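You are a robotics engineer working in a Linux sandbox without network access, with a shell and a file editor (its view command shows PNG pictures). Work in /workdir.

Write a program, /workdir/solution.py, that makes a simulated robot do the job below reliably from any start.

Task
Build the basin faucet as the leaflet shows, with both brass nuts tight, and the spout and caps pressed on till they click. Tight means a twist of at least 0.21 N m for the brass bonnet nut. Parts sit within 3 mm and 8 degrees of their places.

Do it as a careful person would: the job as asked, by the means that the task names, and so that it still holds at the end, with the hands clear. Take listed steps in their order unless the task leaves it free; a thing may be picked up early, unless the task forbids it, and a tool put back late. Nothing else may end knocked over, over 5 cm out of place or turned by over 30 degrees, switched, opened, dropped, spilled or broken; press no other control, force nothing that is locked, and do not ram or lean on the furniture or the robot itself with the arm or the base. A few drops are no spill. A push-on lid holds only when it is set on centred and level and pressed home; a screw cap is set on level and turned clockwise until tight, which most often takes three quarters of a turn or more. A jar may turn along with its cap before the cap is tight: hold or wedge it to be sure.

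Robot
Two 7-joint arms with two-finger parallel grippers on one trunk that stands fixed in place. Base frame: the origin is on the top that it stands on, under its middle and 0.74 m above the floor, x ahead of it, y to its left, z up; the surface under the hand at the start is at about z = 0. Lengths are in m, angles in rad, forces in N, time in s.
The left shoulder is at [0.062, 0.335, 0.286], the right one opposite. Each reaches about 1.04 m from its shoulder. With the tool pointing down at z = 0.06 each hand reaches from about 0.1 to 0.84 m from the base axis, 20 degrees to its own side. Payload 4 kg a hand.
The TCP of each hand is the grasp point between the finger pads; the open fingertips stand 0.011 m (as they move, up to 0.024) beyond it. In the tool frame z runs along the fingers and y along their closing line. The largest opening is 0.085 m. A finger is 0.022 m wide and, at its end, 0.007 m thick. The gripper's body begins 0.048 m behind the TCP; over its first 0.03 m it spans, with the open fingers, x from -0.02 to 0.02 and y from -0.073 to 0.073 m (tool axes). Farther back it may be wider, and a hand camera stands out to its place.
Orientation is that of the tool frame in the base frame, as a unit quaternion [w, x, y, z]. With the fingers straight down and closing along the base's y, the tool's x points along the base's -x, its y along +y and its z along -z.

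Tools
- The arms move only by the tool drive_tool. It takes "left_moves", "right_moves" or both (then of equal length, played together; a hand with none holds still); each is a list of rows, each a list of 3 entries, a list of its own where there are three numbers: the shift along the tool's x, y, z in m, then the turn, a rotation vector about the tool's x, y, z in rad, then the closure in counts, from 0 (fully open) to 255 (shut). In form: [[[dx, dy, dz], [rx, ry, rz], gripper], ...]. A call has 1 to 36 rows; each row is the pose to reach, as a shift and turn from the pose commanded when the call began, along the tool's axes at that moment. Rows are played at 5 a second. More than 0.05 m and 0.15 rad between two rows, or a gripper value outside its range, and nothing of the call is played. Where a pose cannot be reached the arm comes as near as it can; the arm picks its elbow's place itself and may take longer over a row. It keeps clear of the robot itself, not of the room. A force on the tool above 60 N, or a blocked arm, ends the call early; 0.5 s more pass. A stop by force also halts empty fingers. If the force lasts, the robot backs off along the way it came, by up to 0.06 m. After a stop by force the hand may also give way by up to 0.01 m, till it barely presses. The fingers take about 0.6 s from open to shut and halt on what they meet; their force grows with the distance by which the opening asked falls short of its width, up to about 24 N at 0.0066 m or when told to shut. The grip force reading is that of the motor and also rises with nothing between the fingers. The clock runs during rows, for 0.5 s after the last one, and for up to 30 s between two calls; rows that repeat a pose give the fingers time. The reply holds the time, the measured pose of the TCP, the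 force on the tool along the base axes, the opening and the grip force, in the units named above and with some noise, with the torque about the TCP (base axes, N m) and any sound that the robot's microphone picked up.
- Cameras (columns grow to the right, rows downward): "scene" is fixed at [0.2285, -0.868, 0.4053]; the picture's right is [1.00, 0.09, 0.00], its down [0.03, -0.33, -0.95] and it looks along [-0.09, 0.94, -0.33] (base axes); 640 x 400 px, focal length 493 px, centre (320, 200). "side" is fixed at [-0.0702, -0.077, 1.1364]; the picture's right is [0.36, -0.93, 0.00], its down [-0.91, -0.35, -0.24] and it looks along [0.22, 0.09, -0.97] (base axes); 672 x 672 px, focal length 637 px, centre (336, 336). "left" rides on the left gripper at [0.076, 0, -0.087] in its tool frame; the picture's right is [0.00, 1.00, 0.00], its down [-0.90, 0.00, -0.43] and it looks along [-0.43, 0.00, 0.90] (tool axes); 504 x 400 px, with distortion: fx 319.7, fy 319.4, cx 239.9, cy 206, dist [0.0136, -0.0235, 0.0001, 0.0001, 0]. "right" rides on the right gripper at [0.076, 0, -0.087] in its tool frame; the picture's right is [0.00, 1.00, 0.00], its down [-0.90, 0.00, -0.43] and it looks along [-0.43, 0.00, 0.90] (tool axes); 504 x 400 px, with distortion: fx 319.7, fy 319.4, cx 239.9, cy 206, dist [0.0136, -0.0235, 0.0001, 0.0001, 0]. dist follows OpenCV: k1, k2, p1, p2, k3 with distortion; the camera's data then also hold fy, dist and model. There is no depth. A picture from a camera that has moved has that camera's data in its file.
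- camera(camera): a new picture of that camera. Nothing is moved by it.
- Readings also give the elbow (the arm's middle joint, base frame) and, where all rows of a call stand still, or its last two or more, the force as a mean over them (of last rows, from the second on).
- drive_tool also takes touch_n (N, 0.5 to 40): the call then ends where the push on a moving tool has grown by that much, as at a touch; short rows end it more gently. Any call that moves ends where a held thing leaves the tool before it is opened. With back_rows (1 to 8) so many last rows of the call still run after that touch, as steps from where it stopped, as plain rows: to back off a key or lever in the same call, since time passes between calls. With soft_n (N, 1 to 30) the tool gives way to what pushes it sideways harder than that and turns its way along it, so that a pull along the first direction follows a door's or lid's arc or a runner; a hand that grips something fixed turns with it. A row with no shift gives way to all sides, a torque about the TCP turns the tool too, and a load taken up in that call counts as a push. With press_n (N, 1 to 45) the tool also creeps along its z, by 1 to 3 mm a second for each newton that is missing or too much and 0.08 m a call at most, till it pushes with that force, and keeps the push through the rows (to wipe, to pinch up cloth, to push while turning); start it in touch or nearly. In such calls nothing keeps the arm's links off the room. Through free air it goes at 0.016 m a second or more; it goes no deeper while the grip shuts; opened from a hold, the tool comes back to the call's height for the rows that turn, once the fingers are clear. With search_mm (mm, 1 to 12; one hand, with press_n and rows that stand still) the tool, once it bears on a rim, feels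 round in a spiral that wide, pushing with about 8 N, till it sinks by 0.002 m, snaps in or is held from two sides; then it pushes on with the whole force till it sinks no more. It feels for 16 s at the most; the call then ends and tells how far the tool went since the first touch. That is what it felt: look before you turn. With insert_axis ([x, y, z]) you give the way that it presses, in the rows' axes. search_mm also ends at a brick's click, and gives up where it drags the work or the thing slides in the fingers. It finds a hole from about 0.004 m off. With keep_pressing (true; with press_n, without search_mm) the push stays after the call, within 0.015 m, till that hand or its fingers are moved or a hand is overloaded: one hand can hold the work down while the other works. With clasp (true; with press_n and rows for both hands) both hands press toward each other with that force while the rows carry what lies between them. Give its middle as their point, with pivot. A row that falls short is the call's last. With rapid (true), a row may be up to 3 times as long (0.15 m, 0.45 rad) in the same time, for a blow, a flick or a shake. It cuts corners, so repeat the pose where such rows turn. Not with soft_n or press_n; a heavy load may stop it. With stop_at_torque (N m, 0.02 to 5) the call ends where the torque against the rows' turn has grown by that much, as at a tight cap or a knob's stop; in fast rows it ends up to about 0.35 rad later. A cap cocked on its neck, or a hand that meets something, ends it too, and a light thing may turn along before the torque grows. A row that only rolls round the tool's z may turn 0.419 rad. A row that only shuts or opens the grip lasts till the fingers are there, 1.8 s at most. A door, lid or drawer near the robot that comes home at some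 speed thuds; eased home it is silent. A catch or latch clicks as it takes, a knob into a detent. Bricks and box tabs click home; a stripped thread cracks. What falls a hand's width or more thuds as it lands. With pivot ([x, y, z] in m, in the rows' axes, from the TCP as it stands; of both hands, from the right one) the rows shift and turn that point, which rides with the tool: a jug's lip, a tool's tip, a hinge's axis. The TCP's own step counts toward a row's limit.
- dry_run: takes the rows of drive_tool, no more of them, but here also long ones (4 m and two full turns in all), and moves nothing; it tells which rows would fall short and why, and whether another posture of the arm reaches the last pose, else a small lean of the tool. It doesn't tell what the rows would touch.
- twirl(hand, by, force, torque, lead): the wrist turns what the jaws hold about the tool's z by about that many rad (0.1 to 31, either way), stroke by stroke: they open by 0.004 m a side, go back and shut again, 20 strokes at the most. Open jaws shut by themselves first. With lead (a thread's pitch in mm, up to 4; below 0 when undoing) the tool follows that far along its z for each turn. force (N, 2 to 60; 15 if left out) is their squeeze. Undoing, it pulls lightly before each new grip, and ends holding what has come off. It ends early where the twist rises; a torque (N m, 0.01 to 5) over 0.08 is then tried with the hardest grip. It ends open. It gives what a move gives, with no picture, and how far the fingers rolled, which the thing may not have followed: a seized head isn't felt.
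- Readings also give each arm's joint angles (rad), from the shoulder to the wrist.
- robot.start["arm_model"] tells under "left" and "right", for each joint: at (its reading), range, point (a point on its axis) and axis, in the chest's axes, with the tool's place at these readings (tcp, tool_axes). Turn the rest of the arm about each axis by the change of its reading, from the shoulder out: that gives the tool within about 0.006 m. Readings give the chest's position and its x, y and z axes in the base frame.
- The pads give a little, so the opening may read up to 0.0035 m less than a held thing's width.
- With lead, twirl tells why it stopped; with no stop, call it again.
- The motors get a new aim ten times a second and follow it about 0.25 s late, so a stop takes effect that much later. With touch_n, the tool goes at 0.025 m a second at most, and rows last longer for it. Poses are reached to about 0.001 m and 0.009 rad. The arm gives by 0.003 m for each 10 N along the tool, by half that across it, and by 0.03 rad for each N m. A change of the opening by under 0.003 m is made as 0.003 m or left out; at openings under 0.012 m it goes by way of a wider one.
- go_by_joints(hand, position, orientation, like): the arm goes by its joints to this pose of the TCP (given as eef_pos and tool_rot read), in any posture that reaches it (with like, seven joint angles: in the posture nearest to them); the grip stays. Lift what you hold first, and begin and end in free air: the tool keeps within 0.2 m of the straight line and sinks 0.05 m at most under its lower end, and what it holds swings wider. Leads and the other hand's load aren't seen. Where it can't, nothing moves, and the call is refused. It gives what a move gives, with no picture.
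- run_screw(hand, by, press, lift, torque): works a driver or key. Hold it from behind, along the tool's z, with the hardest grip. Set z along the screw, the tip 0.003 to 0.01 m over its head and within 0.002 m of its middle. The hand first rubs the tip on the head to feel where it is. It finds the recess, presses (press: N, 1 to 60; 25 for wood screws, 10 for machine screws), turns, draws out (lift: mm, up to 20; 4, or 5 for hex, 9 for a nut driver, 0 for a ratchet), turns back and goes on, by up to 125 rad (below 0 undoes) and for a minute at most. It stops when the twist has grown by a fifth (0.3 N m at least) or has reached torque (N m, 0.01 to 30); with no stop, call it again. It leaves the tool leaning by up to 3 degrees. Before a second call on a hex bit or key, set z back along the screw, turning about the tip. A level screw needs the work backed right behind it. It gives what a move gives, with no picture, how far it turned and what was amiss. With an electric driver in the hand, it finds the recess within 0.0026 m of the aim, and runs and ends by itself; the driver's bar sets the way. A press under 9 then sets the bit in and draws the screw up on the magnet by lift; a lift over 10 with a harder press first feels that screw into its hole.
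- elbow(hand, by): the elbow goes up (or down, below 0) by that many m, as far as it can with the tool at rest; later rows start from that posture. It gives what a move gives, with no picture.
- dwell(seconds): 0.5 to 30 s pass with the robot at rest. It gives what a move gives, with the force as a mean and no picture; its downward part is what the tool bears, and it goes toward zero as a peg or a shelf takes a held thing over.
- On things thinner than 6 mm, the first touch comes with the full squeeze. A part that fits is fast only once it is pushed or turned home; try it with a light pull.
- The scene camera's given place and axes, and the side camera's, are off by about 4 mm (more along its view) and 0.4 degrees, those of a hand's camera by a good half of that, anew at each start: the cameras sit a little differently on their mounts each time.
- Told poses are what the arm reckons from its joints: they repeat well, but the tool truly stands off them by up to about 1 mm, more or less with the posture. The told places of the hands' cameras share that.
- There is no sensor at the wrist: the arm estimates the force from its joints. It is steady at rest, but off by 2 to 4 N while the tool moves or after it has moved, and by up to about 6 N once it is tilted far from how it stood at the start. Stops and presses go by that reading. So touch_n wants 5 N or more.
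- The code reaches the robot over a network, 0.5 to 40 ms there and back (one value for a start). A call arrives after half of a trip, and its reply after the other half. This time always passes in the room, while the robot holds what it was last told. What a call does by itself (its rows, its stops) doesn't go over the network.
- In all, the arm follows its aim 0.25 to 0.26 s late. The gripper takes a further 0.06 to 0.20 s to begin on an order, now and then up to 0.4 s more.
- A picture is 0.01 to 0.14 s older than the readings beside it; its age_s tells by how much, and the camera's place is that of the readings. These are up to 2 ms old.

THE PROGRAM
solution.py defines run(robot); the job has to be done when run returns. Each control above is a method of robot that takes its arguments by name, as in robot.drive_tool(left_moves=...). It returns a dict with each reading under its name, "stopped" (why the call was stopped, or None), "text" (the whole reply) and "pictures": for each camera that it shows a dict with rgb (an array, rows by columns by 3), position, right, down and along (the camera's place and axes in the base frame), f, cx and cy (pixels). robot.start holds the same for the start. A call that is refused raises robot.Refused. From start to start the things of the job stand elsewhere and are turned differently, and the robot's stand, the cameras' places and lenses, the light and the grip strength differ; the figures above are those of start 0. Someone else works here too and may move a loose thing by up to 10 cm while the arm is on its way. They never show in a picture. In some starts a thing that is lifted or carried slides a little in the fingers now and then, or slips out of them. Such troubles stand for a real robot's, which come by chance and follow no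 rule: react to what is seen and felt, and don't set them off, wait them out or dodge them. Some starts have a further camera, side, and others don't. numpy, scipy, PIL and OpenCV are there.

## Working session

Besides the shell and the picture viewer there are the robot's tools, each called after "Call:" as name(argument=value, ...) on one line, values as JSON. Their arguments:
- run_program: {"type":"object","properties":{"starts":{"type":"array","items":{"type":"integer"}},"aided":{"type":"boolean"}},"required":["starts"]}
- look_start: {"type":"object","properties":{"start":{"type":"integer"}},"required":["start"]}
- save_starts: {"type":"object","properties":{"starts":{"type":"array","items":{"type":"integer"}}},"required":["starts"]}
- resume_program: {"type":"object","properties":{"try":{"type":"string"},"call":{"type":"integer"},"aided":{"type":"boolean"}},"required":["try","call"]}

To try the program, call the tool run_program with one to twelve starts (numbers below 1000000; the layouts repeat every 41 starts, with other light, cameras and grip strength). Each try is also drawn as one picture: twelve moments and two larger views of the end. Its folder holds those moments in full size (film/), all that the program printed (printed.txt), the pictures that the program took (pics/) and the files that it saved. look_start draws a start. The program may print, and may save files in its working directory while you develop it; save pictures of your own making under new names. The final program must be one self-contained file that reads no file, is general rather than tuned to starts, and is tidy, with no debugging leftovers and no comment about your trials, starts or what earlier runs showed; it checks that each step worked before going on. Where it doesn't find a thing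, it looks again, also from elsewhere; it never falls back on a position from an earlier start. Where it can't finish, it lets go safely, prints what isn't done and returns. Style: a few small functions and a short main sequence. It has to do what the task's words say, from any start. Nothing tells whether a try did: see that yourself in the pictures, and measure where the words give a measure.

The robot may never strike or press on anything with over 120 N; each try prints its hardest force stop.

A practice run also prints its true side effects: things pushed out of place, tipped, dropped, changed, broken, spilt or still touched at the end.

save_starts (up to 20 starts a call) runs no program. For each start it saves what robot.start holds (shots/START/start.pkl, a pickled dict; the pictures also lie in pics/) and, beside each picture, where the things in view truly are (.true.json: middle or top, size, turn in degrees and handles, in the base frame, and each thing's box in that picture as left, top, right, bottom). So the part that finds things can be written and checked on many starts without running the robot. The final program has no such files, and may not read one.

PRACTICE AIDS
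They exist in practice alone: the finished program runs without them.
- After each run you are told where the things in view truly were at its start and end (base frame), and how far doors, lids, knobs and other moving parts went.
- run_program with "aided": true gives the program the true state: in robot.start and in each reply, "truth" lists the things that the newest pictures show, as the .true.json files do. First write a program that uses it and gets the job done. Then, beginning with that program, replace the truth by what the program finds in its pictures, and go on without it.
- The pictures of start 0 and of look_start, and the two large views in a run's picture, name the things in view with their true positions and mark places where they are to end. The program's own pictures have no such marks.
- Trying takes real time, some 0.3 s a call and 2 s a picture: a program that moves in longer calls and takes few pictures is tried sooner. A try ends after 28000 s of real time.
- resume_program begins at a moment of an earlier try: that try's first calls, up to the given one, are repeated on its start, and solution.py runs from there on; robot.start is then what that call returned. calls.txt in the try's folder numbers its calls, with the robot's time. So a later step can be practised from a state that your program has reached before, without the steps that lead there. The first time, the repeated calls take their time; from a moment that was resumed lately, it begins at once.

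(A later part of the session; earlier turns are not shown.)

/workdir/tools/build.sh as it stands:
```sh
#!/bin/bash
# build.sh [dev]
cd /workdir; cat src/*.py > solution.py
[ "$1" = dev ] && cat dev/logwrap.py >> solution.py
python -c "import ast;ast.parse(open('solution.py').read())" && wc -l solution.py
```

```bash
sleep 480; (tail -n +8 /tmp/o1.txt; tail -n +8 /tmp/o2.txt) | cut -c1-250; pgrep -f l10.py | wc -l
```

```text
023 130 e0.72 (18, 18)  styy  52s
029 131 e0.75 (18, 18)  styy  53s
029 132 e0.74 (18, 18)  styy nut:d0>d8 48s
023 133 e0.70 (18, 18)  styy spout:h8>h3 42s
023 134 e0.74 (18, 18)  styy  49s
023 135 e0.73 (18, 18)  styy spout:h4>h3 50s
029 136 e0.75 (18, 18)  styn  42s
026 137 e0.75 (18, 18)  styn  41s
029 138 e0.62 (18, 18)  styy  35s
029 139 e0.74 (18, 18)  [handle [ 530. -449.] 0.27 -> 0mm 0.49] styy  53s
026 140 e0.73 (18, 18)  styy blue cap:FAIL>FAIL 56s
026 141 e0.75 (18, 18)  styy  56s
026 142 e0.73 (18, 18)  styy spout:h2>h3 48s
026 143 e0.73 (18, 18)  styy blue cap:d0>d16 38s
029 192 e0.68 (18, 18)  styy spout:h8>h16 handle:FAIL>FAIL blue cap:FAIL>FAIL 48s
028 193 e0.73 (18, 18)  styy handle:FAIL>FAIL 47s
028 194 e0.72 (18, 18)  styy  50s
028 195 e0.74 (18, 18)  styy  43s
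028 196 e0.74 (18, 18)  styy blue cap:FAIL>FAIL rod:d2>d3 52s
028 197 e0.75 (18, 18)  styy  47s
028 198 e0.73 (18, 18)  [spout [502. -61.] 0.38 -> 1mm 0.53] styy spout:h3>h2 39s
028 199 e0.73 (18, 18)  styn spout:h9>h10 rod:d7>d8 37s
028 200 e0.72 (18, 18)  styy spout:h4>h6 36s
029 201 e0.75 (18, 18)  [spout [ 357. -355.] 0.45 -> 2mm 0.45] styy  59s
029 202 e0.73 (18, 18)  styy  57s
029 203 e0.72 (18, 18)  styy  56s
029 204 e0.72 (18, 18)  styy  51s
0
```

```bash
cd /workdir; tools/build.sh dev
```

```text
1870 solution.py
```

Call:
run_program(starts=[1026,222,225,230,244,245,207,226,228,221,218,240], aided=true)

```text
start 1026: the program ran to its end; ended at 1663 s after 956 calls; force stops 0; side effects: none; picture: runs/032_start1026/film.png
truly, at the start (base frame, m): rubber seat middle [0.374, 0.432, 0.004], turned 0.0 degrees; red valve cartridge middle [0.384, 0.177, 0.031], turned -156.0 degrees; chrome valve cover middle [0.286, 0.242, 0.021], turned -33.0 degrees; cross handle middle [0.271, -0.19, 0.01], turned 178.0 degrees; rubber seat middle [0.398, 0.131, 0.004], turned 125.0 degrees; blue valve cartridge middle [0.599, 0.231, 0.031], turned -121.0 degrees; chrome valve cover middle [0.106, 0.204, 0.021], turned 115.0 degrees; cross handle middle [0.588, -0.348, 0.01], turned 124.0 degrees; nylon bushing middle [0.147, 0.036, 0.005], turned 151.0 degrees; chrome spout collar middle [0.385, -0.446, 0.007], turned 5.0 degrees; drain lift rod middle [0.423, 0.25, 0.062], turned -90.0 degrees; brass bonnet nut middle [0.414, 0.039, 0.009], turned 64.0 degrees; red index cap middle [0.222, -0.027, 0.007], turned 119.0 degrees; brass bonnet nut middle [0.453, 0.145, 0.009], turned -11.0 degrees; blue index cap middle [0.208, -0.087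, 0.007], turned -65.0 degrees; chrome spout middle [0.257, -0.288, 0.013], turned -178.0 degrees
truly, at the end (base frame, m): rubber seat middle [0.306, -0.07, 0.034], turned -84.0 degrees; red valve cartridge middle [0.305, 0.09, 0.069], turned -93.0 degrees; chrome valve cover middle [0.305, 0.09, 0.051], turned -44.0 degrees; cross handle middle [0.305, -0.07, 0.082], turned 180.0 degrees; rubber seat middle [0.305, 0.09, 0.034], turned -153.0 degrees; blue valve cartridge middle [0.305, -0.07, 0.069], turned -91.0 degrees; chrome valve cover middle [0.305, -0.069, 0.051], turned -79.0 degrees; cross handle middle [0.305, 0.09, 0.082], turned -90.0 degrees; nylon bushing middle [0.305, 0.01, 0.035], turned 76.0 degrees; chrome spout collar middle [0.305, 0.01, 0.037], turned 79.0 degrees; drain lift rod middle [0.346, 0.01, 0.087], turned -105.0 degrees; brass bonnet nut middle [0.305, 0.09, 0.055], turned 25.0 degrees; red index cap middle [0.305, 0.09, 0.099], turned 119.0 degrees; brass bonnet nut middle [0.305, -0.07, 0.055], turned -43.0 degrees; blue index cap middle [0.305, -0.07, 0.099], turned -66.0 degrees; chrome spout middle [0.254, 0.011, 0.089], turned -92.0 degrees
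trouble: the fingers don't hold the nut

start 222: the program ran to its end; ended at 2011 s after 1136 calls; force stops 0; side effects: none; picture: runs/032_start222/film.png
truly, at the start (base frame, m): rubber seat middle [0.491, 0.517, 0.004], turned 61.0 degrees; red valve cartridge middle [0.078, 0.509, 0.031], turned -75.0 degrees; chrome valve cover middle [0.287, 0.691, 0.021], turned 11.0 degrees; cross handle middle [0.079, -0.212, 0.01], turned -141.0 degrees; rubber seat middle [0.256, 0.39, 0.004], turned 8.0 degrees; blue valve cartridge middle [0.339, 0.38, 0.031], turned 82.0 degrees; chrome valve cover middle [0.236, 0.467, 0.021], turned 93.0 degrees; cross handle middle [0.234, -0.222, 0.01], turned 55.0 degrees; nylon bushing middle [0.118, 0.129, 0.005], turned -85.0 degrees; chrome spout collar middle [0.376, 0.29, 0.007], turned -148.0 degrees; drain lift rod middle [0.321, 0.455, 0.062], turned -109.0 degrees; brass bonnet nut middle [0.091, 0.19, 0.009], turned -40.0 degrees; red index cap middle [0.215, -0.119, 0.007], turned -107.0 degrees; blue index cap middle [0.161, 0.197, 0.007], turned -70.0 degrees; chrome spout middle [0.353, 0.024, 0.013], turned 84.0 degrees; spout rest middle [0.375, -0.119, 0.036], turned 180.0 degrees
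truly, at the end (base frame, m): red valve cartridge middle [0.256, 0.29, 0.069], turned 90.0 degrees; chrome valve cover middle [0.255, 0.13, 0.051], turned -79.0 degrees; cross handle middle [0.255, 0.13, 0.082], turned 90.0 degrees; rubber seat middle [0.255, 0.13, 0.034], turned -69.0 degrees; blue valve cartridge middle [0.255, 0.13, 0.069], turned -91.0 degrees; chrome valve cover middle [0.255, 0.29, 0.051], turned 49.0 degrees; cross handle middle [0.255, 0.29, 0.082], turned 90.0 degrees; nylon bushing middle [0.255, 0.21, 0.035], turned -145.0 degrees; chrome spout collar middle [0.256, 0.21, 0.037], turned -133.0 degrees; drain lift rod middle [0.294, 0.21, 0.087], turned -150.0 degrees; brass bonnet nut middle [0.255, 0.29, 0.055], turned -71.0 degrees; red index cap middle [0.256, 0.29, 0.099], turned -93.0 degrees; blue index cap middle [0.255, 0.13, 0.099], turned -54.0 degrees; chrome spout middle [0.204, 0.211, 0.089], turned -91.0 degrees
trouble: the fingers don't hold the seat

start 225: the program ran to its end; ended at 1654 s after 948 calls; force stops 0; side effects: none; picture: runs/032_start225/film.png
truly, at the start (base frame, m): rubber seat middle [0.257, 0.544, 0.004], turned 7.0 degrees; red valve cartridge middle [0.295, 0.459, 0.031], turned -18.0 degrees; chrome valve cover middle [0.166, 0.439, 0.021], turned -179.0 degrees; cross handle middle [0.232, -0.235, 0.01], turned 49.0 degrees; rubber seat middle [0.252, 0.603, 0.004], turned -156.0 degrees; blue valve cartridge middle [0.44, 0.381, 0.031], turned 105.0 degrees; chrome valve cover middle [0.143, 0.624, 0.021], turned -155.0 degrees; cross handle middle [0.538, -0.083, 0.01], turned 106.0 degrees; nylon bushing middle [0.323, -0.008, 0.005], turned -6.0 degrees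; chrome spout collar middle [0.383, -0.208, 0.007], turned 112.0 degrees; drain lift rod middle [0.448, 0.54, 0.062], turned -73.0 degrees; brass bonnet nut middle [0.202, 0.323, 0.009], turned -106.0 degrees; red index cap middle [0.375, 0.064, 0.007], turned 4.0 degrees; brass bonnet nut middle [0.456, 0.328, 0.009], turned 151.0 degrees; blue index cap middle [0.541, 0.074, 0.007], turned 64.0 degrees; chrome spout middle [0.166, 0.009, 0.013], turned -135.0 degrees
truly, at the end (base frame, m): red valve cartridge middle [0.305, 0.34, 0.069], turned -91.0 degrees; chrome valve cover middle [0.306, 0.34, 0.051], turned -175.0 degrees; cross handle middle [0.305, 0.18, 0.082], turned 89.0 degrees; blue valve cartridge middle [0.305, 0.18, 0.069], turned 89.0 degrees; chrome valve cover middle [0.305, 0.18, 0.051], turned 100.0 degrees; cross handle middle [0.305, 0.34, 0.082], turned 179.0 degrees; nylon bushing middle [0.305, 0.26, 0.035], turned -35.0 degrees; chrome spout collar middle [0.306, 0.26, 0.037], turned 171.0 degrees; drain lift rod middle [0.345, 0.259, 0.087], turned -120.0 degrees; brass bonnet nut middle [0.305, 0.18, 0.055], turned -160.0 degrees; red index cap middle [0.305, 0.34, 0.099], turned 49.0 degrees; brass bonnet nut middle [0.305, 0.34, 0.055], turned 145.0 degrees; blue index cap middle [0.305, 0.18, 0.099], turned 169.0 degrees; chrome spout middle [0.254, 0.261, 0.089], turned -91.0 degrees
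trouble: the fingers don't hold the nut

start 230: the program ran to its end; ended at 1768 s after 1027 calls; force stops 0; side effects: none; picture: runs/032_start230/film.png
truly, at the start (base frame, m): rubber seat middle [0.164, 0.068, 0.004], turned 54.0 degrees; red valve cartridge middle [0.204, -0.066, 0.031], turned -115.0 degrees; chrome valve cover middle [0.138, -0.041, 0.021], turned 159.0 degrees; cross handle middle [0.41, -0.576, 0.01], turned 77.0 degrees; rubber seat middle [0.218, 0.087, 0.004], turned 75.0 degrees; blue valve cartridge middle [0.396, 0.1, 0.031], turned -73.0 degrees; chrome valve cover middle [0.425, 0.032, 0.021], turned -56.0 degrees; cross handle middle [0.439, -0.249, 0.01], turned -59.0 degrees; nylon bushing middle [0.281, -0.346, 0.005], turned 113.0 degrees; chrome spout collar middle [0.215, -0.241, 0.007], turned 152.0 degrees; drain lift rod middle [0.284, 0.206, 0.062], turned -108.0 degrees; brass bonnet nut middle [0.457, 0.38, 0.009], turned 169.0 degrees; red index cap middle [0.181, -0.171, 0.007], turned 93.0 degrees; brass bonnet nut middle [0.435, 0.222, 0.009], turned -179.0 degrees; blue index cap middle [0.359, -0.279, 0.007], turned -53.0 degrees; chrome spout middle [0.546, -0.407, 0.018], turned 7.0 degrees
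truly, at the end (base frame, m): rubber seat middle [0.305, -0.01, 0.034], turned -50.0 degrees; red valve cartridge middle [0.305, -0.01, 0.069], turned -91.0 degrees; chrome valve cover middle [0.305, -0.17, 0.051], turned 164.0 degrees; cross handle middle [0.305, -0.171, 0.082], turned 179.0 degrees; rubber seat middle [0.305, -0.17, 0.034], turned 31.0 degrees; blue valve cartridge middle [0.305, -0.17, 0.069], turned -92.0 degrees; chrome valve cover middle [0.305, -0.01, 0.051], turned -57.0 degrees; cross handle middle [0.305, -0.01, 0.082], turned -90.0 degrees; nylon bushing middle [0.305, -0.09, 0.035], turned -172.0 degrees; chrome spout collar middle [0.305, -0.09, 0.037], turned 166.0 degrees; drain lift rod middle [0.344, -0.09, 0.087], turned -165.0 degrees; red index cap middle [0.305, -0.01, 0.099], turned 82.0 degrees; brass bonnet nut middle [0.305, -0.17, 0.055], turned 104.0 degrees; blue index cap middle [0.305, -0.17, 0.099], turned -38.0 degrees; chrome spout middle [0.254, -0.089, 0.089], turned -91.0 degrees
trouble: the fingers don't hold the nut
trouble: the right hand stopped short

start 244: the program ran to its end; ended at 1565 s after 892 calls; force stops 0; side effects: none; picture: runs/032_start244/film.png
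truly, at the start (base frame, m): rubber seat middle [0.44, 0.271, 0.004], turned 166.0 degrees; red valve cartridge middle [0.479, 0.226, 0.031], turned -96.0 degrees; chrome valve cover middle [0.145, 0.103, 0.021], turned -62.0 degrees; cross handle middle [0.216, -0.41, 0.01], turned -145.0 degrees; rubber seat middle [0.121, -0.063, 0.004], turned 51.0 degrees; blue valve cartridge middle [0.381, -0.069, 0.031], turned 34.0 degrees; chrome valve cover middle [0.166, 0.22, 0.021], turned 75.0 degrees; cross handle middle [0.052, -0.432, 0.01], turned -95.0 degrees; nylon bushing middle [0.309, -0.573, 0.005], turned 100.0 degrees; chrome spout collar middle [0.136, -0.133, 0.007], turned -123.0 degrees; drain lift rod middle [0.393, 0.095, 0.062], turned -67.0 degrees; brass bonnet nut middle [0.38, 0.396, 0.009], turned -153.0 degrees; red index cap middle [0.314, -0.476, 0.007], turned -5.0 degrees; brass bonnet nut middle [0.341, 0.299, 0.009], turned 159.0 degrees; blue index cap middle [0.55, -0.367, 0.007], turned 100.0 degrees; chrome spout middle [0.274, -0.251, 0.013], turned -30.0 degrees
truly, at the end (base frame, m): rubber seat middle [0.255, -0.17, 0.034], turned 106.0 degrees; red valve cartridge middle [0.255, -0.01, 0.069], turned -91.0 degrees; chrome valve cover middle [0.255, -0.17, 0.051], turned -46.0 degrees; cross handle middle [0.255, -0.011, 0.082], turned -90.0 degrees; rubber seat middle [0.254, -0.01, 0.034], turned 78.0 degrees; blue valve cartridge middle [0.255, -0.171, 0.069], turned -91.0 degrees; chrome valve cover middle [0.255, -0.01, 0.051], turned 15.0 degrees; cross handle middle [0.255, -0.17, 0.082], turned -90.0 degrees; chrome spout collar middle [0.255, -0.091, 0.037], turned -78.0 degrees; drain lift rod middle [0.294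, -0.092, 0.087], turned -105.0 degrees; brass bonnet nut middle [0.255, -0.17, 0.055], turned 98.0 degrees; red index cap middle [0.255, -0.01, 0.099], turned 69.0 degrees; brass bonnet nut middle [0.255, -0.01, 0.055], turned 96.0 degrees; blue index cap middle [0.255, -0.171, 0.099], turned 158.0 degrees; chrome spout middle [0.204, -0.089, 0.089], turned -91.0 degrees

start 245: the program ran to its end; ended at 1710 s after 987 calls; force stops 0; side effects: none; picture: runs/032_start245/film.png
truly, at the start (base frame, m): rubber seat middle [0.153, 0.054, 0.004], turned 4.0 degrees; red valve cartridge middle [0.257, 0.352, 0.031], turned -69.0 degrees; chrome valve cover middle [0.376, 0.024, 0.021], turned -10.0 degrees; cross handle middle [0.207, -0.451, 0.01], turned -5.0 degrees; rubber seat middle [0.217, 0.071, 0.004], turned -81.0 degrees; blue valve cartridge middle [0.315, 0.334, 0.031], turned 104.0 degrees; chrome valve cover middle [-0.002, 0.182, 0.021], turned 2.0 degrees; cross handle middle [-0.01, -0.451, 0.01], turned 177.0 degrees; nylon bushing middle [0.174, -0.005, 0.005], turned -75.0 degrees; chrome spout collar middle [0.387, -0.093, 0.007], turned -122.0 degrees; drain lift rod middle [0.383, 0.163, 0.062], turned -90.0 degrees; brass bonnet nut middle [0.09, -0.074, 0.009], turned 42.0 degrees; red index cap middle [0.378, -0.268, 0.007], turned 75.0 degrees; brass bonnet nut middle [0.253, 0.137, 0.009], turned 28.0 degrees; blue index cap middle [0.295, -0.433, 0.007], turned -12.0 degrees; chrome spout middle [0.203, -0.287, 0.013], turned -47.0 degrees
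truly, at the end (base frame, m): rubber seat middle [0.254, -0.011, 0.034], turned -17.0 degrees; red valve cartridge middle [0.255, -0.01, 0.069], turned -90.0 degrees; chrome valve cover middle [0.255, -0.01, 0.051], turned 4.0 degrees; cross handle middle [0.255, -0.01, 0.082], turned 90.0 degrees; rubber seat middle [0.256, -0.17, 0.034], turned -88.0 degrees; blue valve cartridge middle [0.255, -0.17, 0.069], turned 90.0 degrees; chrome valve cover middle [0.255, -0.17, 0.051], turned 46.0 degrees; cross handle middle [0.255, -0.17, 0.082], turned 0.0 degrees; nylon bushing middle [0.255, -0.09, 0.035], turned 45.0 degrees; chrome spout collar middle [0.255, -0.089, 0.037], turned -136.0 degrees; drain lift rod middle [0.292, -0.09, 0.087], turned -136.0 degrees; brass bonnet nut middle [0.255, -0.01, 0.055], turned 163.0 degrees; red index cap middle [0.255, -0.01, 0.099], turned 74.0 degrees; brass bonnet nut middle [0.255, -0.17, 0.055], turned -4.0 degrees; blue index cap middle [0.255, -0.17, 0.099], turned 65.0 degrees; chrome spout middle [0.204, -0.089, 0.089], turned -91.0 degrees

start 207: the program ran to its end; ended at 1573 s after 899 calls; force stops 0; side effects: none; picture: runs/032_start207/film.png
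truly, at the start (base frame, m): rubber seat middle [0.211, 0.435, 0.004], turned 15.0 degrees; red valve cartridge middle [0.186, 0.29, 0.031], turned 63.0 degrees; chrome valve cover middle [0.314, 0.359, 0.021], turned 63.0 degrees; cross handle middle [0.117, -0.186, 0.01], turned 15.0 degrees; rubber seat middle [0.349, 0.214, 0.004], turned 36.0 degrees; blue valve cartridge middle [0.325, 0.272, 0.031], turned 176.0 degrees; chrome valve cover middle [0.155, 0.455, 0.021], turned -172.0 degrees; cross handle middle [0.318, -0.172, 0.01], turned 0.0 degrees; nylon bushing middle [0.459, -0.003, 0.005], turned 1.0 degrees; chrome spout collar middle [0.124, -0.012, 0.007], turned -85.0 degrees; drain lift rod middle [0.414, 0.323, 0.062], turned -94.0 degrees; brass bonnet nut middle [0.425, 0.067, 0.009], turned -160.0 degrees; red index cap middle [0.556, -0.271, 0.007], turned 169.0 degrees; brass bonnet nut middle [0.328, 0.548, 0.009], turned -85.0 degrees; blue index cap middle [0.233, -0.173, 0.007], turned -79.0 degrees; chrome spout middle [0.284, -0.386, 0.013], turned -74.0 degrees
truly, at the end (base frame, m): rubber seat middle [0.306, -0.02, 0.034], turned -139.0 degrees; red valve cartridge middle [0.305, 0.14, 0.069], turned 88.0 degrees; chrome valve cover middle [0.305, 0.14, 0.051], turned 48.0 degrees; cross handle middle [0.305, -0.02, 0.082], turned 90.0 degrees; rubber seat middle [0.305, 0.14, 0.034], turned -4.0 degrees; blue valve cartridge middle [0.305, -0.02, 0.069], turned -92.0 degrees; chrome valve cover middle [0.305, -0.021, 0.051], turned 52.0 degrees; cross handle middle [0.305, 0.14, 0.082], turned 90.0 degrees; nylon bushing middle [0.305, 0.06, 0.035], turned 30.0 degrees; chrome spout collar middle [0.306, 0.06, 0.037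], turned -54.0 degrees; drain lift rod middle [0.345, 0.062, 0.087], turned -90.0 degrees; brass bonnet nut middle [0.305, 0.14, 0.055], turned 180.0 degrees; red index cap middle [0.305, 0.14, 0.099], turned -75.0 degrees; brass bonnet nut middle [0.305, -0.02, 0.055], turned 120.0 degrees; blue index cap middle [0.305, -0.02, 0.099], turned -80.0 degrees; chrome spout middle [0.254, 0.061, 0.089], turned -91.0 degrees

start 226: the program ran to its end; ended at 2895 s after 1423 calls; force stops 0; side effects: none; picture: runs/032_start226/film.png
truly, at the start (base frame, m): rubber seat middle [0.312, 0.355, 0.004], turned 100.0 degrees; red valve cartridge middle [0.438, 0.169, 0.031], turned 130.0 degrees; chrome valve cover middle [0.555, 0.494, 0.021], turned 84.0 degrees; cross handle middle [0.539, -0.275, 0.01], turned -8.0 degrees; rubber seat middle [0.167, 0.454, 0.004], turned 161.0 degrees; blue valve cartridge middle [0.476, 0.102, 0.031], turned 119.0 degrees; chrome valve cover middle [0.377, 0.467, 0.021], turned 49.0 degrees; cross handle middle [0.261, -0.338, 0.01], turned -179.0 degrees; nylon bushing middle [0.411, -0.045, 0.005], turned 82.0 degrees; chrome spout collar middle [0.304, -0.43, 0.007], turned 37.0 degrees; drain lift rod middle [0.371, 0.242, 0.062], turned -98.0 degrees; brass bonnet nut middle [0.598, 0.287, 0.009], turned 136.0 degrees; red index cap middle [0.274, -0.127, 0.007], turned 28.0 degrees; brass bonnet nut middle [0.23, 0.352, 0.009], turned 83.0 degrees; blue index cap middle [0.225, -0.111, 0.007], turned 24.0 degrees; chrome spout middle [0.234, -0.45, 0.013], turned -93.0 degrees
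truly, at the end (base frame, m): rubber seat middle [0.305, -0.02, 0.034], turned 49.0 degrees; red valve cartridge middle [0.305, 0.14, 0.069], turned 89.0 degrees; chrome valve cover middle [0.305, 0.14, 0.051], turned 55.0 degrees; cross handle middle [0.539, -0.275, 0.01], turned -8.0 degrees; rubber seat middle [0.305, 0.14, 0.034], turned 17.0 degrees; blue valve cartridge middle [0.305, -0.02, 0.069], turned 88.0 degrees; chrome valve cover middle [0.401, 0.302, 0.038], turned 21.0 degrees; cross handle middle [0.261, -0.338, 0.01], turned -179.0 degrees; nylon bushing middle [0.411, -0.045, 0.005], turned 82.0 degrees; chrome spout collar middle [0.304, -0.43, 0.007], turned 37.0 degrees; drain lift rod middle [0.371, 0.242, 0.062], turned -98.0 degrees; brass bonnet nut middle [0.305, -0.02, 0.055], turned -170.0 degrees; red index cap middle [0.274, -0.127, 0.007], turned 28.0 degrees; brass bonnet nut middle [0.305, 0.14, 0.055], turned 18.0 degrees; blue index cap middle [0.225, -0.111, 0.007], turned 24.0 degrees; chrome spout middle [0.442, 0.122, 0.013], turned 120.0 degrees
trouble: the blue cartridge isn't in its place
trouble: no blue cartridge is seen
trouble: the fingers don't hold the nut
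trouble: the fingers don't hold the cover
trouble: the cover can't be reached
trouble: the cover doesn't stay put
trouble: the cover doesn't stay put
trouble: the cover is no longer where it was
trouble: the left arm has no free way
trouble: the cover doesn't stay put
not done: cover, bushing, collar, spout, handle, handle, red cap, blue cap, rod

start 228: the program ran to its end; ended at 1587 s after 910 calls; force stops 0; side effects: none; picture: runs/032_start228/film.png
truly, at the start (base frame, m): rubber seat middle [0.192, 0.301, 0.004], turned 178.0 degrees; red valve cartridge middle [0.04, 0.212, 0.031], turned 156.0 degrees; chrome valve cover middle [0.434, 0.324, 0.021], turned 106.0 degrees; cross handle middle [0.198, 0.016, 0.01], turned 55.0 degrees; rubber seat middle [0.199, 0.408, 0.004], turned -96.0 degrees; blue valve cartridge middle [0.438, 0.117, 0.031], turned 109.0 degrees; chrome valve cover middle [0.576, 0.32, 0.021], turned -78.0 degrees; cross handle middle [0.272, -0.333, 0.01], turned 74.0 degrees; nylon bushing middle [0.423, -0.161, 0.005], turned -159.0 degrees; chrome spout collar middle [0.505, -0.334, 0.007], turned 39.0 degrees; drain lift rod middle [0.346, 0.225, 0.062], turned -91.0 degrees; brass bonnet nut middle [0.209, 0.106, 0.009], turned -151.0 degrees; red index cap middle [0.323, -0.237, 0.007], turned 172.0 degrees; brass bonnet nut middle [0.119, 0.138, 0.009], turned 176.0 degrees; blue index cap middle [0.348, -0.354, 0.007], turned -168.0 degrees; chrome spout middle [0.191, -0.21, 0.013], turned -97.0 degrees
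truly, at the end (base frame, m): rubber seat middle [0.305, 0.09, 0.034], turned -58.0 degrees; red valve cartridge middle [0.305, 0.09, 0.069], turned 89.0 degrees; chrome valve cover middle [0.305, 0.091, 0.051], turned 60.0 degrees; cross handle middle [0.305, -0.07, 0.082], turned 90.0 degrees; rubber seat middle [0.305, -0.07, 0.034], turned 95.0 degrees; blue valve cartridge middle [0.305, -0.07, 0.069], turned 89.0 degrees; chrome valve cover middle [0.305, -0.07, 0.051], turned 43.0 degrees; cross handle middle [0.305, 0.09, 0.082], turned 90.0 degrees; nylon bushing middle [0.305, 0.01, 0.035], turned -114.0 degrees; chrome spout collar middle [0.306, 0.01, 0.037], turned 70.0 degrees; drain lift rod middle [0.345, 0.012, 0.087], turned -135.0 degrees; brass bonnet nut middle [0.305, 0.09, 0.055], turned 130.0 degrees; red index cap middle [0.305, 0.09, 0.099], turned 171.0 degrees; brass bonnet nut middle [0.305, -0.07, 0.055], turned 97.0 degrees; blue index cap middle [0.305, -0.07, 0.099], turned -116.0 degrees; chrome spout middle [0.254, 0.011, 0.089], turned -91.0 degrees

start 221: the program ran to its end; ended at 2628 s after 1337 calls; force stops 0; side effects: none; picture: runs/032_start221/film.png
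truly, at the start (base frame, m): rubber seat middle [0.403, -0.129, 0.004], turned 13.0 degrees; red valve cartridge middle [0.364, 0.24, 0.031], turned 103.0 degrees; chrome valve cover middle [0.311, 0.097, 0.021], turned 95.0 degrees; cross handle middle [0.53, -0.449, 0.01], turned -35.0 degrees; rubber seat middle [0.215, -0.152, 0.004], turned -150.0 degrees; blue valve cartridge middle [0.385, 0.062, 0.031], turned 39.0 degrees; chrome valve cover middle [0.099, 0.158, 0.021], turned -121.0 degrees; cross handle middle [0.224, -0.64, 0.01], turned 163.0 degrees; nylon bushing middle [0.422, -0.054, 0.005], turned -1.0 degrees; chrome spout collar middle [0.306, -0.335, 0.007], turned -67.0 degrees; drain lift rod middle [0.493, 0.123, 0.062], turned -90.0 degrees; brass bonnet nut middle [0.226, 0.308, 0.009], turned -86.0 degrees; red index cap middle [0.154, -0.555, 0.007], turned 123.0 degrees; brass bonnet nut middle [0.213, -0.058, 0.009], turned -1.0 degrees; blue index cap middle [0.47, -0.301, 0.007], turned 96.0 degrees; chrome spout middle [0.381, -0.29, 0.016], turned 13.0 degrees
truly, at the end (base frame, m): rubber seat middle [0.306, -0.06, 0.034], turned 13.0 degrees; red valve cartridge middle [0.305, -0.06, 0.069], turned 89.0 degrees; chrome valve cover middle [0.305, -0.22, 0.051], turned 26.0 degrees; cross handle middle [0.53, -0.449, 0.01], turned -35.0 degrees; rubber seat middle [0.306, -0.22, 0.034], turned -135.0 degrees; blue valve cartridge middle [0.305, -0.22, 0.069], turned 89.0 degrees; chrome valve cover middle [0.305, -0.06, 0.051], turned -151.0 degrees; cross handle middle [0.224, -0.64, 0.01], turned 163.0 degrees; nylon bushing middle [0.305, -0.14, 0.035], turned 45.0 degrees; chrome spout collar middle [0.305, -0.14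, 0.037], turned -97.0 degrees; drain lift rod middle [0.493, 0.123, 0.062], turned -90.0 degrees; brass bonnet nut middle [0.305, -0.22, 0.055], turned 177.0 degrees; red index cap middle [0.154, -0.555, 0.007], turned 123.0 degrees; brass bonnet nut middle [0.305, -0.06, 0.055], turned -23.0 degrees; blue index cap middle [0.47, -0.301, 0.007], turned 96.0 degrees; chrome spout middle [0.424, 0.051, 0.024], turned 174.0 degrees
trouble: the fingers don't hold the nut
trouble: the fingers don't hold the cover
trouble: the spout has swung round in the fingers
trouble: the spout has swung round in the fingers
trouble: the fingers don't hold the spout
trouble: the spout doesn't stay put
trouble: the spout can't be reached
trouble: the fingers don't hold the spout
not done: spout, handle, handle, red cap, blue cap, rod

start 218: the program ran to its end; ended at 1781 s after 1006 calls; force stops 0; side effects: none; picture: runs/032_start218/film.png
truly, at the start (base frame, m): rubber seat middle [0.671, -0.034, 0.004], turned -6.0 degrees; red valve cartridge middle [0.623, -0.071, 0.031], turned -94.0 degrees; chrome valve cover middle [0.559, -0.071, 0.021], turned 158.0 degrees; cross handle middle [0.129, 0.236, 0.01], turned -40.0 degrees; rubber seat middle [0.646, 0.137, 0.004], turned -174.0 degrees; blue valve cartridge middle [0.604, 0.193, 0.031], turned -144.0 degrees; chrome valve cover middle [0.805, 0.103, 0.021], turned -1.0 degrees; cross handle middle [0.424, 0.255, 0.01], turned 72.0 degrees; nylon bushing middle [0.431, 0.167, 0.005], turned 176.0 degrees; chrome spout collar middle [0.472, -0.109, 0.007], turned 165.0 degrees; drain lift rod middle [0.752, -0.063, 0.062], turned -172.0 degrees; brass bonnet nut middle [0.793, 0.289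, 0.009], turned -137.0 degrees; red index cap middle [0.131, 0.114, 0.007], turned -120.0 degrees; brass bonnet nut middle [0.92, 0.25, 0.009], turned 78.0 degrees; blue index cap middle [0.234, 0.096, 0.007], turned 79.0 degrees; chrome spout middle [0.337, 0.279, 0.013], turned -79.0 degrees
truly, at the end (base frame, m): rubber seat middle [0.431, 0.045, 0.034], turned 0.0 degrees; red valve cartridge middle [0.59, 0.045, 0.069], turned 180.0 degrees; chrome valve cover middle [0.43, 0.045, 0.051], turned 128.0 degrees; cross handle middle [0.59, 0.045, 0.082], turned -1.0 degrees; rubber seat middle [0.59, 0.045, 0.034], turned 157.0 degrees; blue valve cartridge middle [0.43, 0.044, 0.069], turned -180.0 degrees; chrome valve cover middle [0.59, 0.045, 0.051], turned -46.0 degrees; cross handle middle [0.43, 0.045, 0.082], turned 0.0 degrees; nylon bushing middle [0.51, 0.045, 0.035], turned -154.0 degrees; chrome spout collar middle [0.51, 0.045, 0.037], turned 180.0 degrees; drain lift rod middle [0.511, 0.004, 0.087], turned -135.0 degrees; brass bonnet nut middle [0.59, 0.045, 0.055], turned 118.0 degrees; red index cap middle [0.59, 0.045, 0.099], turned -157.0 degrees; brass bonnet nut middle [0.43, 0.045, 0.055], turned -27.0 degrees; blue index cap middle [0.43, 0.044, 0.099], turned 109.0 degrees; chrome spout middle [0.51, 0.096, 0.089], turned 180.0 degrees
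trouble: the fingers don't hold the handle

start 240: the program ran to its end; ended at 1669 s after 945 calls; force stops 0; side effects: none; picture: runs/032_start240/film.png
truly, at the start (base frame, m): rubber seat middle [0.713, 0.162, 0.004], turned 76.0 degrees; red valve cartridge middle [0.562, -0.051, 0.031], turned 91.0 degrees; chrome valve cover middle [0.875, -0.179, 0.021], turned -120.0 degrees; cross handle middle [0.041, 0.13, 0.01], turned 0.0 degrees; rubber seat middle [0.484, 0.158, 0.004], turned 63.0 degrees; blue valve cartridge middle [0.949, -0.166, 0.031], turned -173.0 degrees; chrome valve cover middle [0.987, 0.104, 0.021], turned -68.0 degrees; nylon bushing middle [0.313, -0.115, 0.005], turned -102.0 degrees; chrome spout collar middle [0.401, 0.143, 0.007], turned -68.0 degrees; drain lift rod middle [0.739, -0.057, 0.062], turned -172.0 degrees; brass bonnet nut middle [0.633, 0.264, 0.009], turned -154.0 degrees; red index cap middle [0.404, 0.203, 0.007], turned -164.0 degrees; brass bonnet nut middle [0.646, -0.109, 0.009], turned -61.0 degrees; blue index cap middle [0.356, -0.056, 0.007], turned -147.0 degrees; chrome spout middle [0.134, -0.141, 0.016], turned -128.0 degrees; leaflet middle [0.514, -0.277, 0.133], turned 173.0 degrees
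truly, at the end (base frame, m): rubber seat middle [0.591, 0.045, 0.034], turned 72.0 degrees; red valve cartridge middle [0.59, 0.044, 0.069], turned 178.0 degrees; chrome valve cover middle [0.429, 0.045, 0.051], turned -15.0 degrees; cross handle middle [0.43, 0.045, 0.082], turned -1.0 degrees; rubber seat middle [0.429, 0.044, 0.034], turned 43.0 degrees; blue valve cartridge middle [0.43, 0.045, 0.069], turned -1.0 degrees; chrome valve cover middle [0.59, 0.045, 0.051], turned -7.0 degrees; nylon bushing middle [0.51, 0.044, 0.035], turned -133.0 degrees; chrome spout collar middle [0.51, 0.044, 0.037], turned -83.0 degrees; drain lift rod middle [0.51, 0.007, 0.087], turned 90.0 degrees; brass bonnet nut middle [0.43, 0.045, 0.055], turned 126.0 degrees; red index cap middle [0.59, 0.044, 0.099], turned 137.0 degrees; brass bonnet nut middle [0.59, 0.045, 0.055], turned -126.0 degrees; blue index cap middle [0.43, 0.045, 0.099], turned -147.0 degrees; chrome spout middle [0.509, 0.096, 0.089], turned -179.0 degrees
```

```bash
cd /workdir; cat tools/tr.sh; for s in 226 221; do echo == $s; grep -n "TROUBLE in \(fit\|survey\|go_on\|take\|review\|hand_over\)\|^.\{12\}fit ====\|survey=" runs/032_start$s/log.txt | cut -c1-150 | tail -42; done
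```

```text
#!/bin/bash
# tr.sh RUN START [before] [after] [nth]: log around nth trouble
f=runs/$1_start$2/log.txt; n=$(grep -n "TROUBLE in fit\|REFUSED" $f | sed -n "${5:-1}p" | cut -d: -f1)
echo "--- $f"; sed -n "$((n-${3:-12})),$((n+${4:-2}))p" $f | sed 's/; the commanded pose.*//; s/  */ /g; s/\[ /[/g' | cut -c1-190
== 226
149: 157  296.7 fit =========== 1 seat (0, 80)
206: 199  360.1 fit =========== 2 red cartridge (0, -80)
269: 258  459.2 fit =========== 3 blue cartridge (0, 80)
308: 292  513.4  TROUBLE in fit the blue cartridge isn't in its place
353: 365  608.7 survey= body [304.88  60.     0.16] yaw 180.0 
368: 365  608.7 fit =========== 3 blue cartridge (0, 80)
369: 365  608.7  TROUBLE in fit no blue cartridge is seen
413: 437  731.7 survey= body [304.88  60.     0.16] yaw 180.0 
434: 448  789.8 fit =========== 3 blue cartridge (0, 80)
522: 533  959.3 fit =========== 4 nut (0, -80)
552: 547  979.1  TROUBLE in fit the fingers don't hold the nut
600: 622 1073.0 survey= body [304.88  60.     0.16] yaw 180.0 
615: 622 1073.0 fit =========== 4 nut (0, -80)
674: 663 1273.4 fit =========== 5 nut (0, 80)
753: 729 1508.5 fit =========== 6 cover (0, -80)
779: 749 1541.6  TROUBLE in fit the fingers don't hold the cover
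827: 824 1634.1 survey= body [304.88  60.     0.16] yaw 180.0 
840: 824 1634.1 fit =========== 6 cover (0, -80)
888: 865 1724.3 fit =========== 7 cover (0, 80)
919: 877 1757.9   TROUBLE in take the cover can't be reached
920: 877 1757.9  TROUBLE in fit the cover can't be reached
965: 950 1871.1 survey= body [304.88  60.     0.16] yaw 180.0 
977: 950 1871.1 fit =========== 7 cover (0, 80)
1110:1018 2050.7   TROUBLE in take the cover doesn't stay put
1111:1018 2050.7  TROUBLE in fit the cover doesn't stay put
1156:1091 2151.0 survey= body [304.88  60.     0.16] yaw 180.0 
1174:1102 2208.9 fit =========== 7 cover (0, 80)
1267:1132 2307.4   TROUBLE in take the cover doesn't stay put
1268:1132 2307.4  TROUBLE in fit the cover doesn't stay put
1311:1203 2400.4 survey= body [304.88  60.     0.16] yaw 180.0 
1323:1203 2400.4 fit =========== 7 cover (0, 80)
1342:1212 2443.7    TROUBLE in review the cover is no longer where it was
1343:1212 2443.7   TROUBLE in take the cover is no longer where it was
1344:1212 2443.7  TROUBLE in fit the cover is no longer where it was
1389:1285 2543.3 survey= body [304.88  60.     0.16] yaw 180.0 
1407:1296 2601.4 fit =========== 7 cover (0, 80)
1462:1318 2693.2   TROUBLE in take the left arm has no free way
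1463:1318 2693.2  TROUBLE in fit the left arm has no free way
1506:1389 2782.2 survey= body [304.88  60.     0.16] yaw 180.0 
1518:1389 2782.2 fit =========== 7 cover (0, 80)
1613:1421 2885.9   TROUBLE in take the cover doesn't stay put
1614:1421 2885.9  TROUBLE in fit the cover doesn't stay put
== 221
54:  99  192.1 survey= body [ 304.92 -140.02    0.04] yaw 180.0 
73:  99  192.1 fit =========== 0 seat (0, -80)
110: 133  265.4 fit =========== 1 seat (0, 80)
155: 175  320.2 fit =========== 2 red cartridge (0, -80)
216: 232  397.4 fit =========== 3 blue cartridge (0, 80)
288: 300  506.2 fit =========== 4 nut (0, -80)
332: 340  669.6 fit =========== 5 nut (0, 80)
353: 359  698.9   TROUBLE in take the fingers don't hold the nut
354: 359  698.9  TROUBLE in fit the fingers don't hold the nut
404: 436  796.2 survey= body [ 304.92 -140.02    0.04] yaw 180.0 
418: 436  796.2 fit =========== 5 nut (0, 80)
462: 472  975.0 fit =========== 6 cover (0, -80)
505: 512 1032.6 fit =========== 7 cover (0, 80)
526: 529 1065.4   TROUBLE in take the fingers don't hold the cover
527: 529 1065.4  TROUBLE in fit the fingers don't hold the cover
575: 604 1161.5 survey= body [ 304.92 -140.02    0.04] yaw 180.0 
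587: 604 1161.5 fit =========== 7 cover (0, 80)
633: 643 1251.3 fit =========== 8 bushing (0, 0)
675: 682 1306.0 fit =========== 9 collar (0, 0)
713: 717 1356.3 fit =========== 10 spout (0, 0)
761: 762 1435.9  TROUBLE in fit the spout has swung round in the fingers
819: 847 1549.8 survey= body [ 304.92 -140.02    0.04] yaw 180.0 
828: 847 1549.8 fit =========== 10 spout (0, 0)
889: 889 1661.4  TROUBLE in fit the spout has swung round in the fingers
947: 974 1776.8 survey= body [ 304.92 -140.02    0.04] yaw 180.0 
963: 988 1846.2 fit =========== 10 spout (0, 0)
1023:1012 1936.2   TROUBLE in take the fingers don't hold the spout
1024:1012 1936.2  TROUBLE in fit the fingers don't hold the spout
1076:1091 2042.8 survey= body [ 304.92 -140.02    0.04] yaw 180.0 
1085:1091 2042.8 fit =========== 10 spout (0, 0)
1179:1121 2170.7   TROUBLE in take the spout doesn't stay put
1180:1121 2170.7  TROUBLE in fit the spout doesn't stay put
1227:1196 2278.8 survey= body [ 304.92 -140.02    0.04] yaw 180.0 
1243:1210 2348.1 fit =========== 10 spout (0, 0)
1294:1226 2408.2   TROUBLE in take the spout can't be reached
1295:1226 2408.2  TROUBLE in fit the spout can't be reached
1340:1299 2511.7 survey= body [ 304.92 -140.02    0.04] yaw 180.0 
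1349:1299 2511.7 fit =========== 10 spout (0, 0)
1430:1329 2617.0   TROUBLE in take the fingers don't hold the spout
1431:1329 2617.0  TROUBLE in fit the fingers don't hold the spout
```

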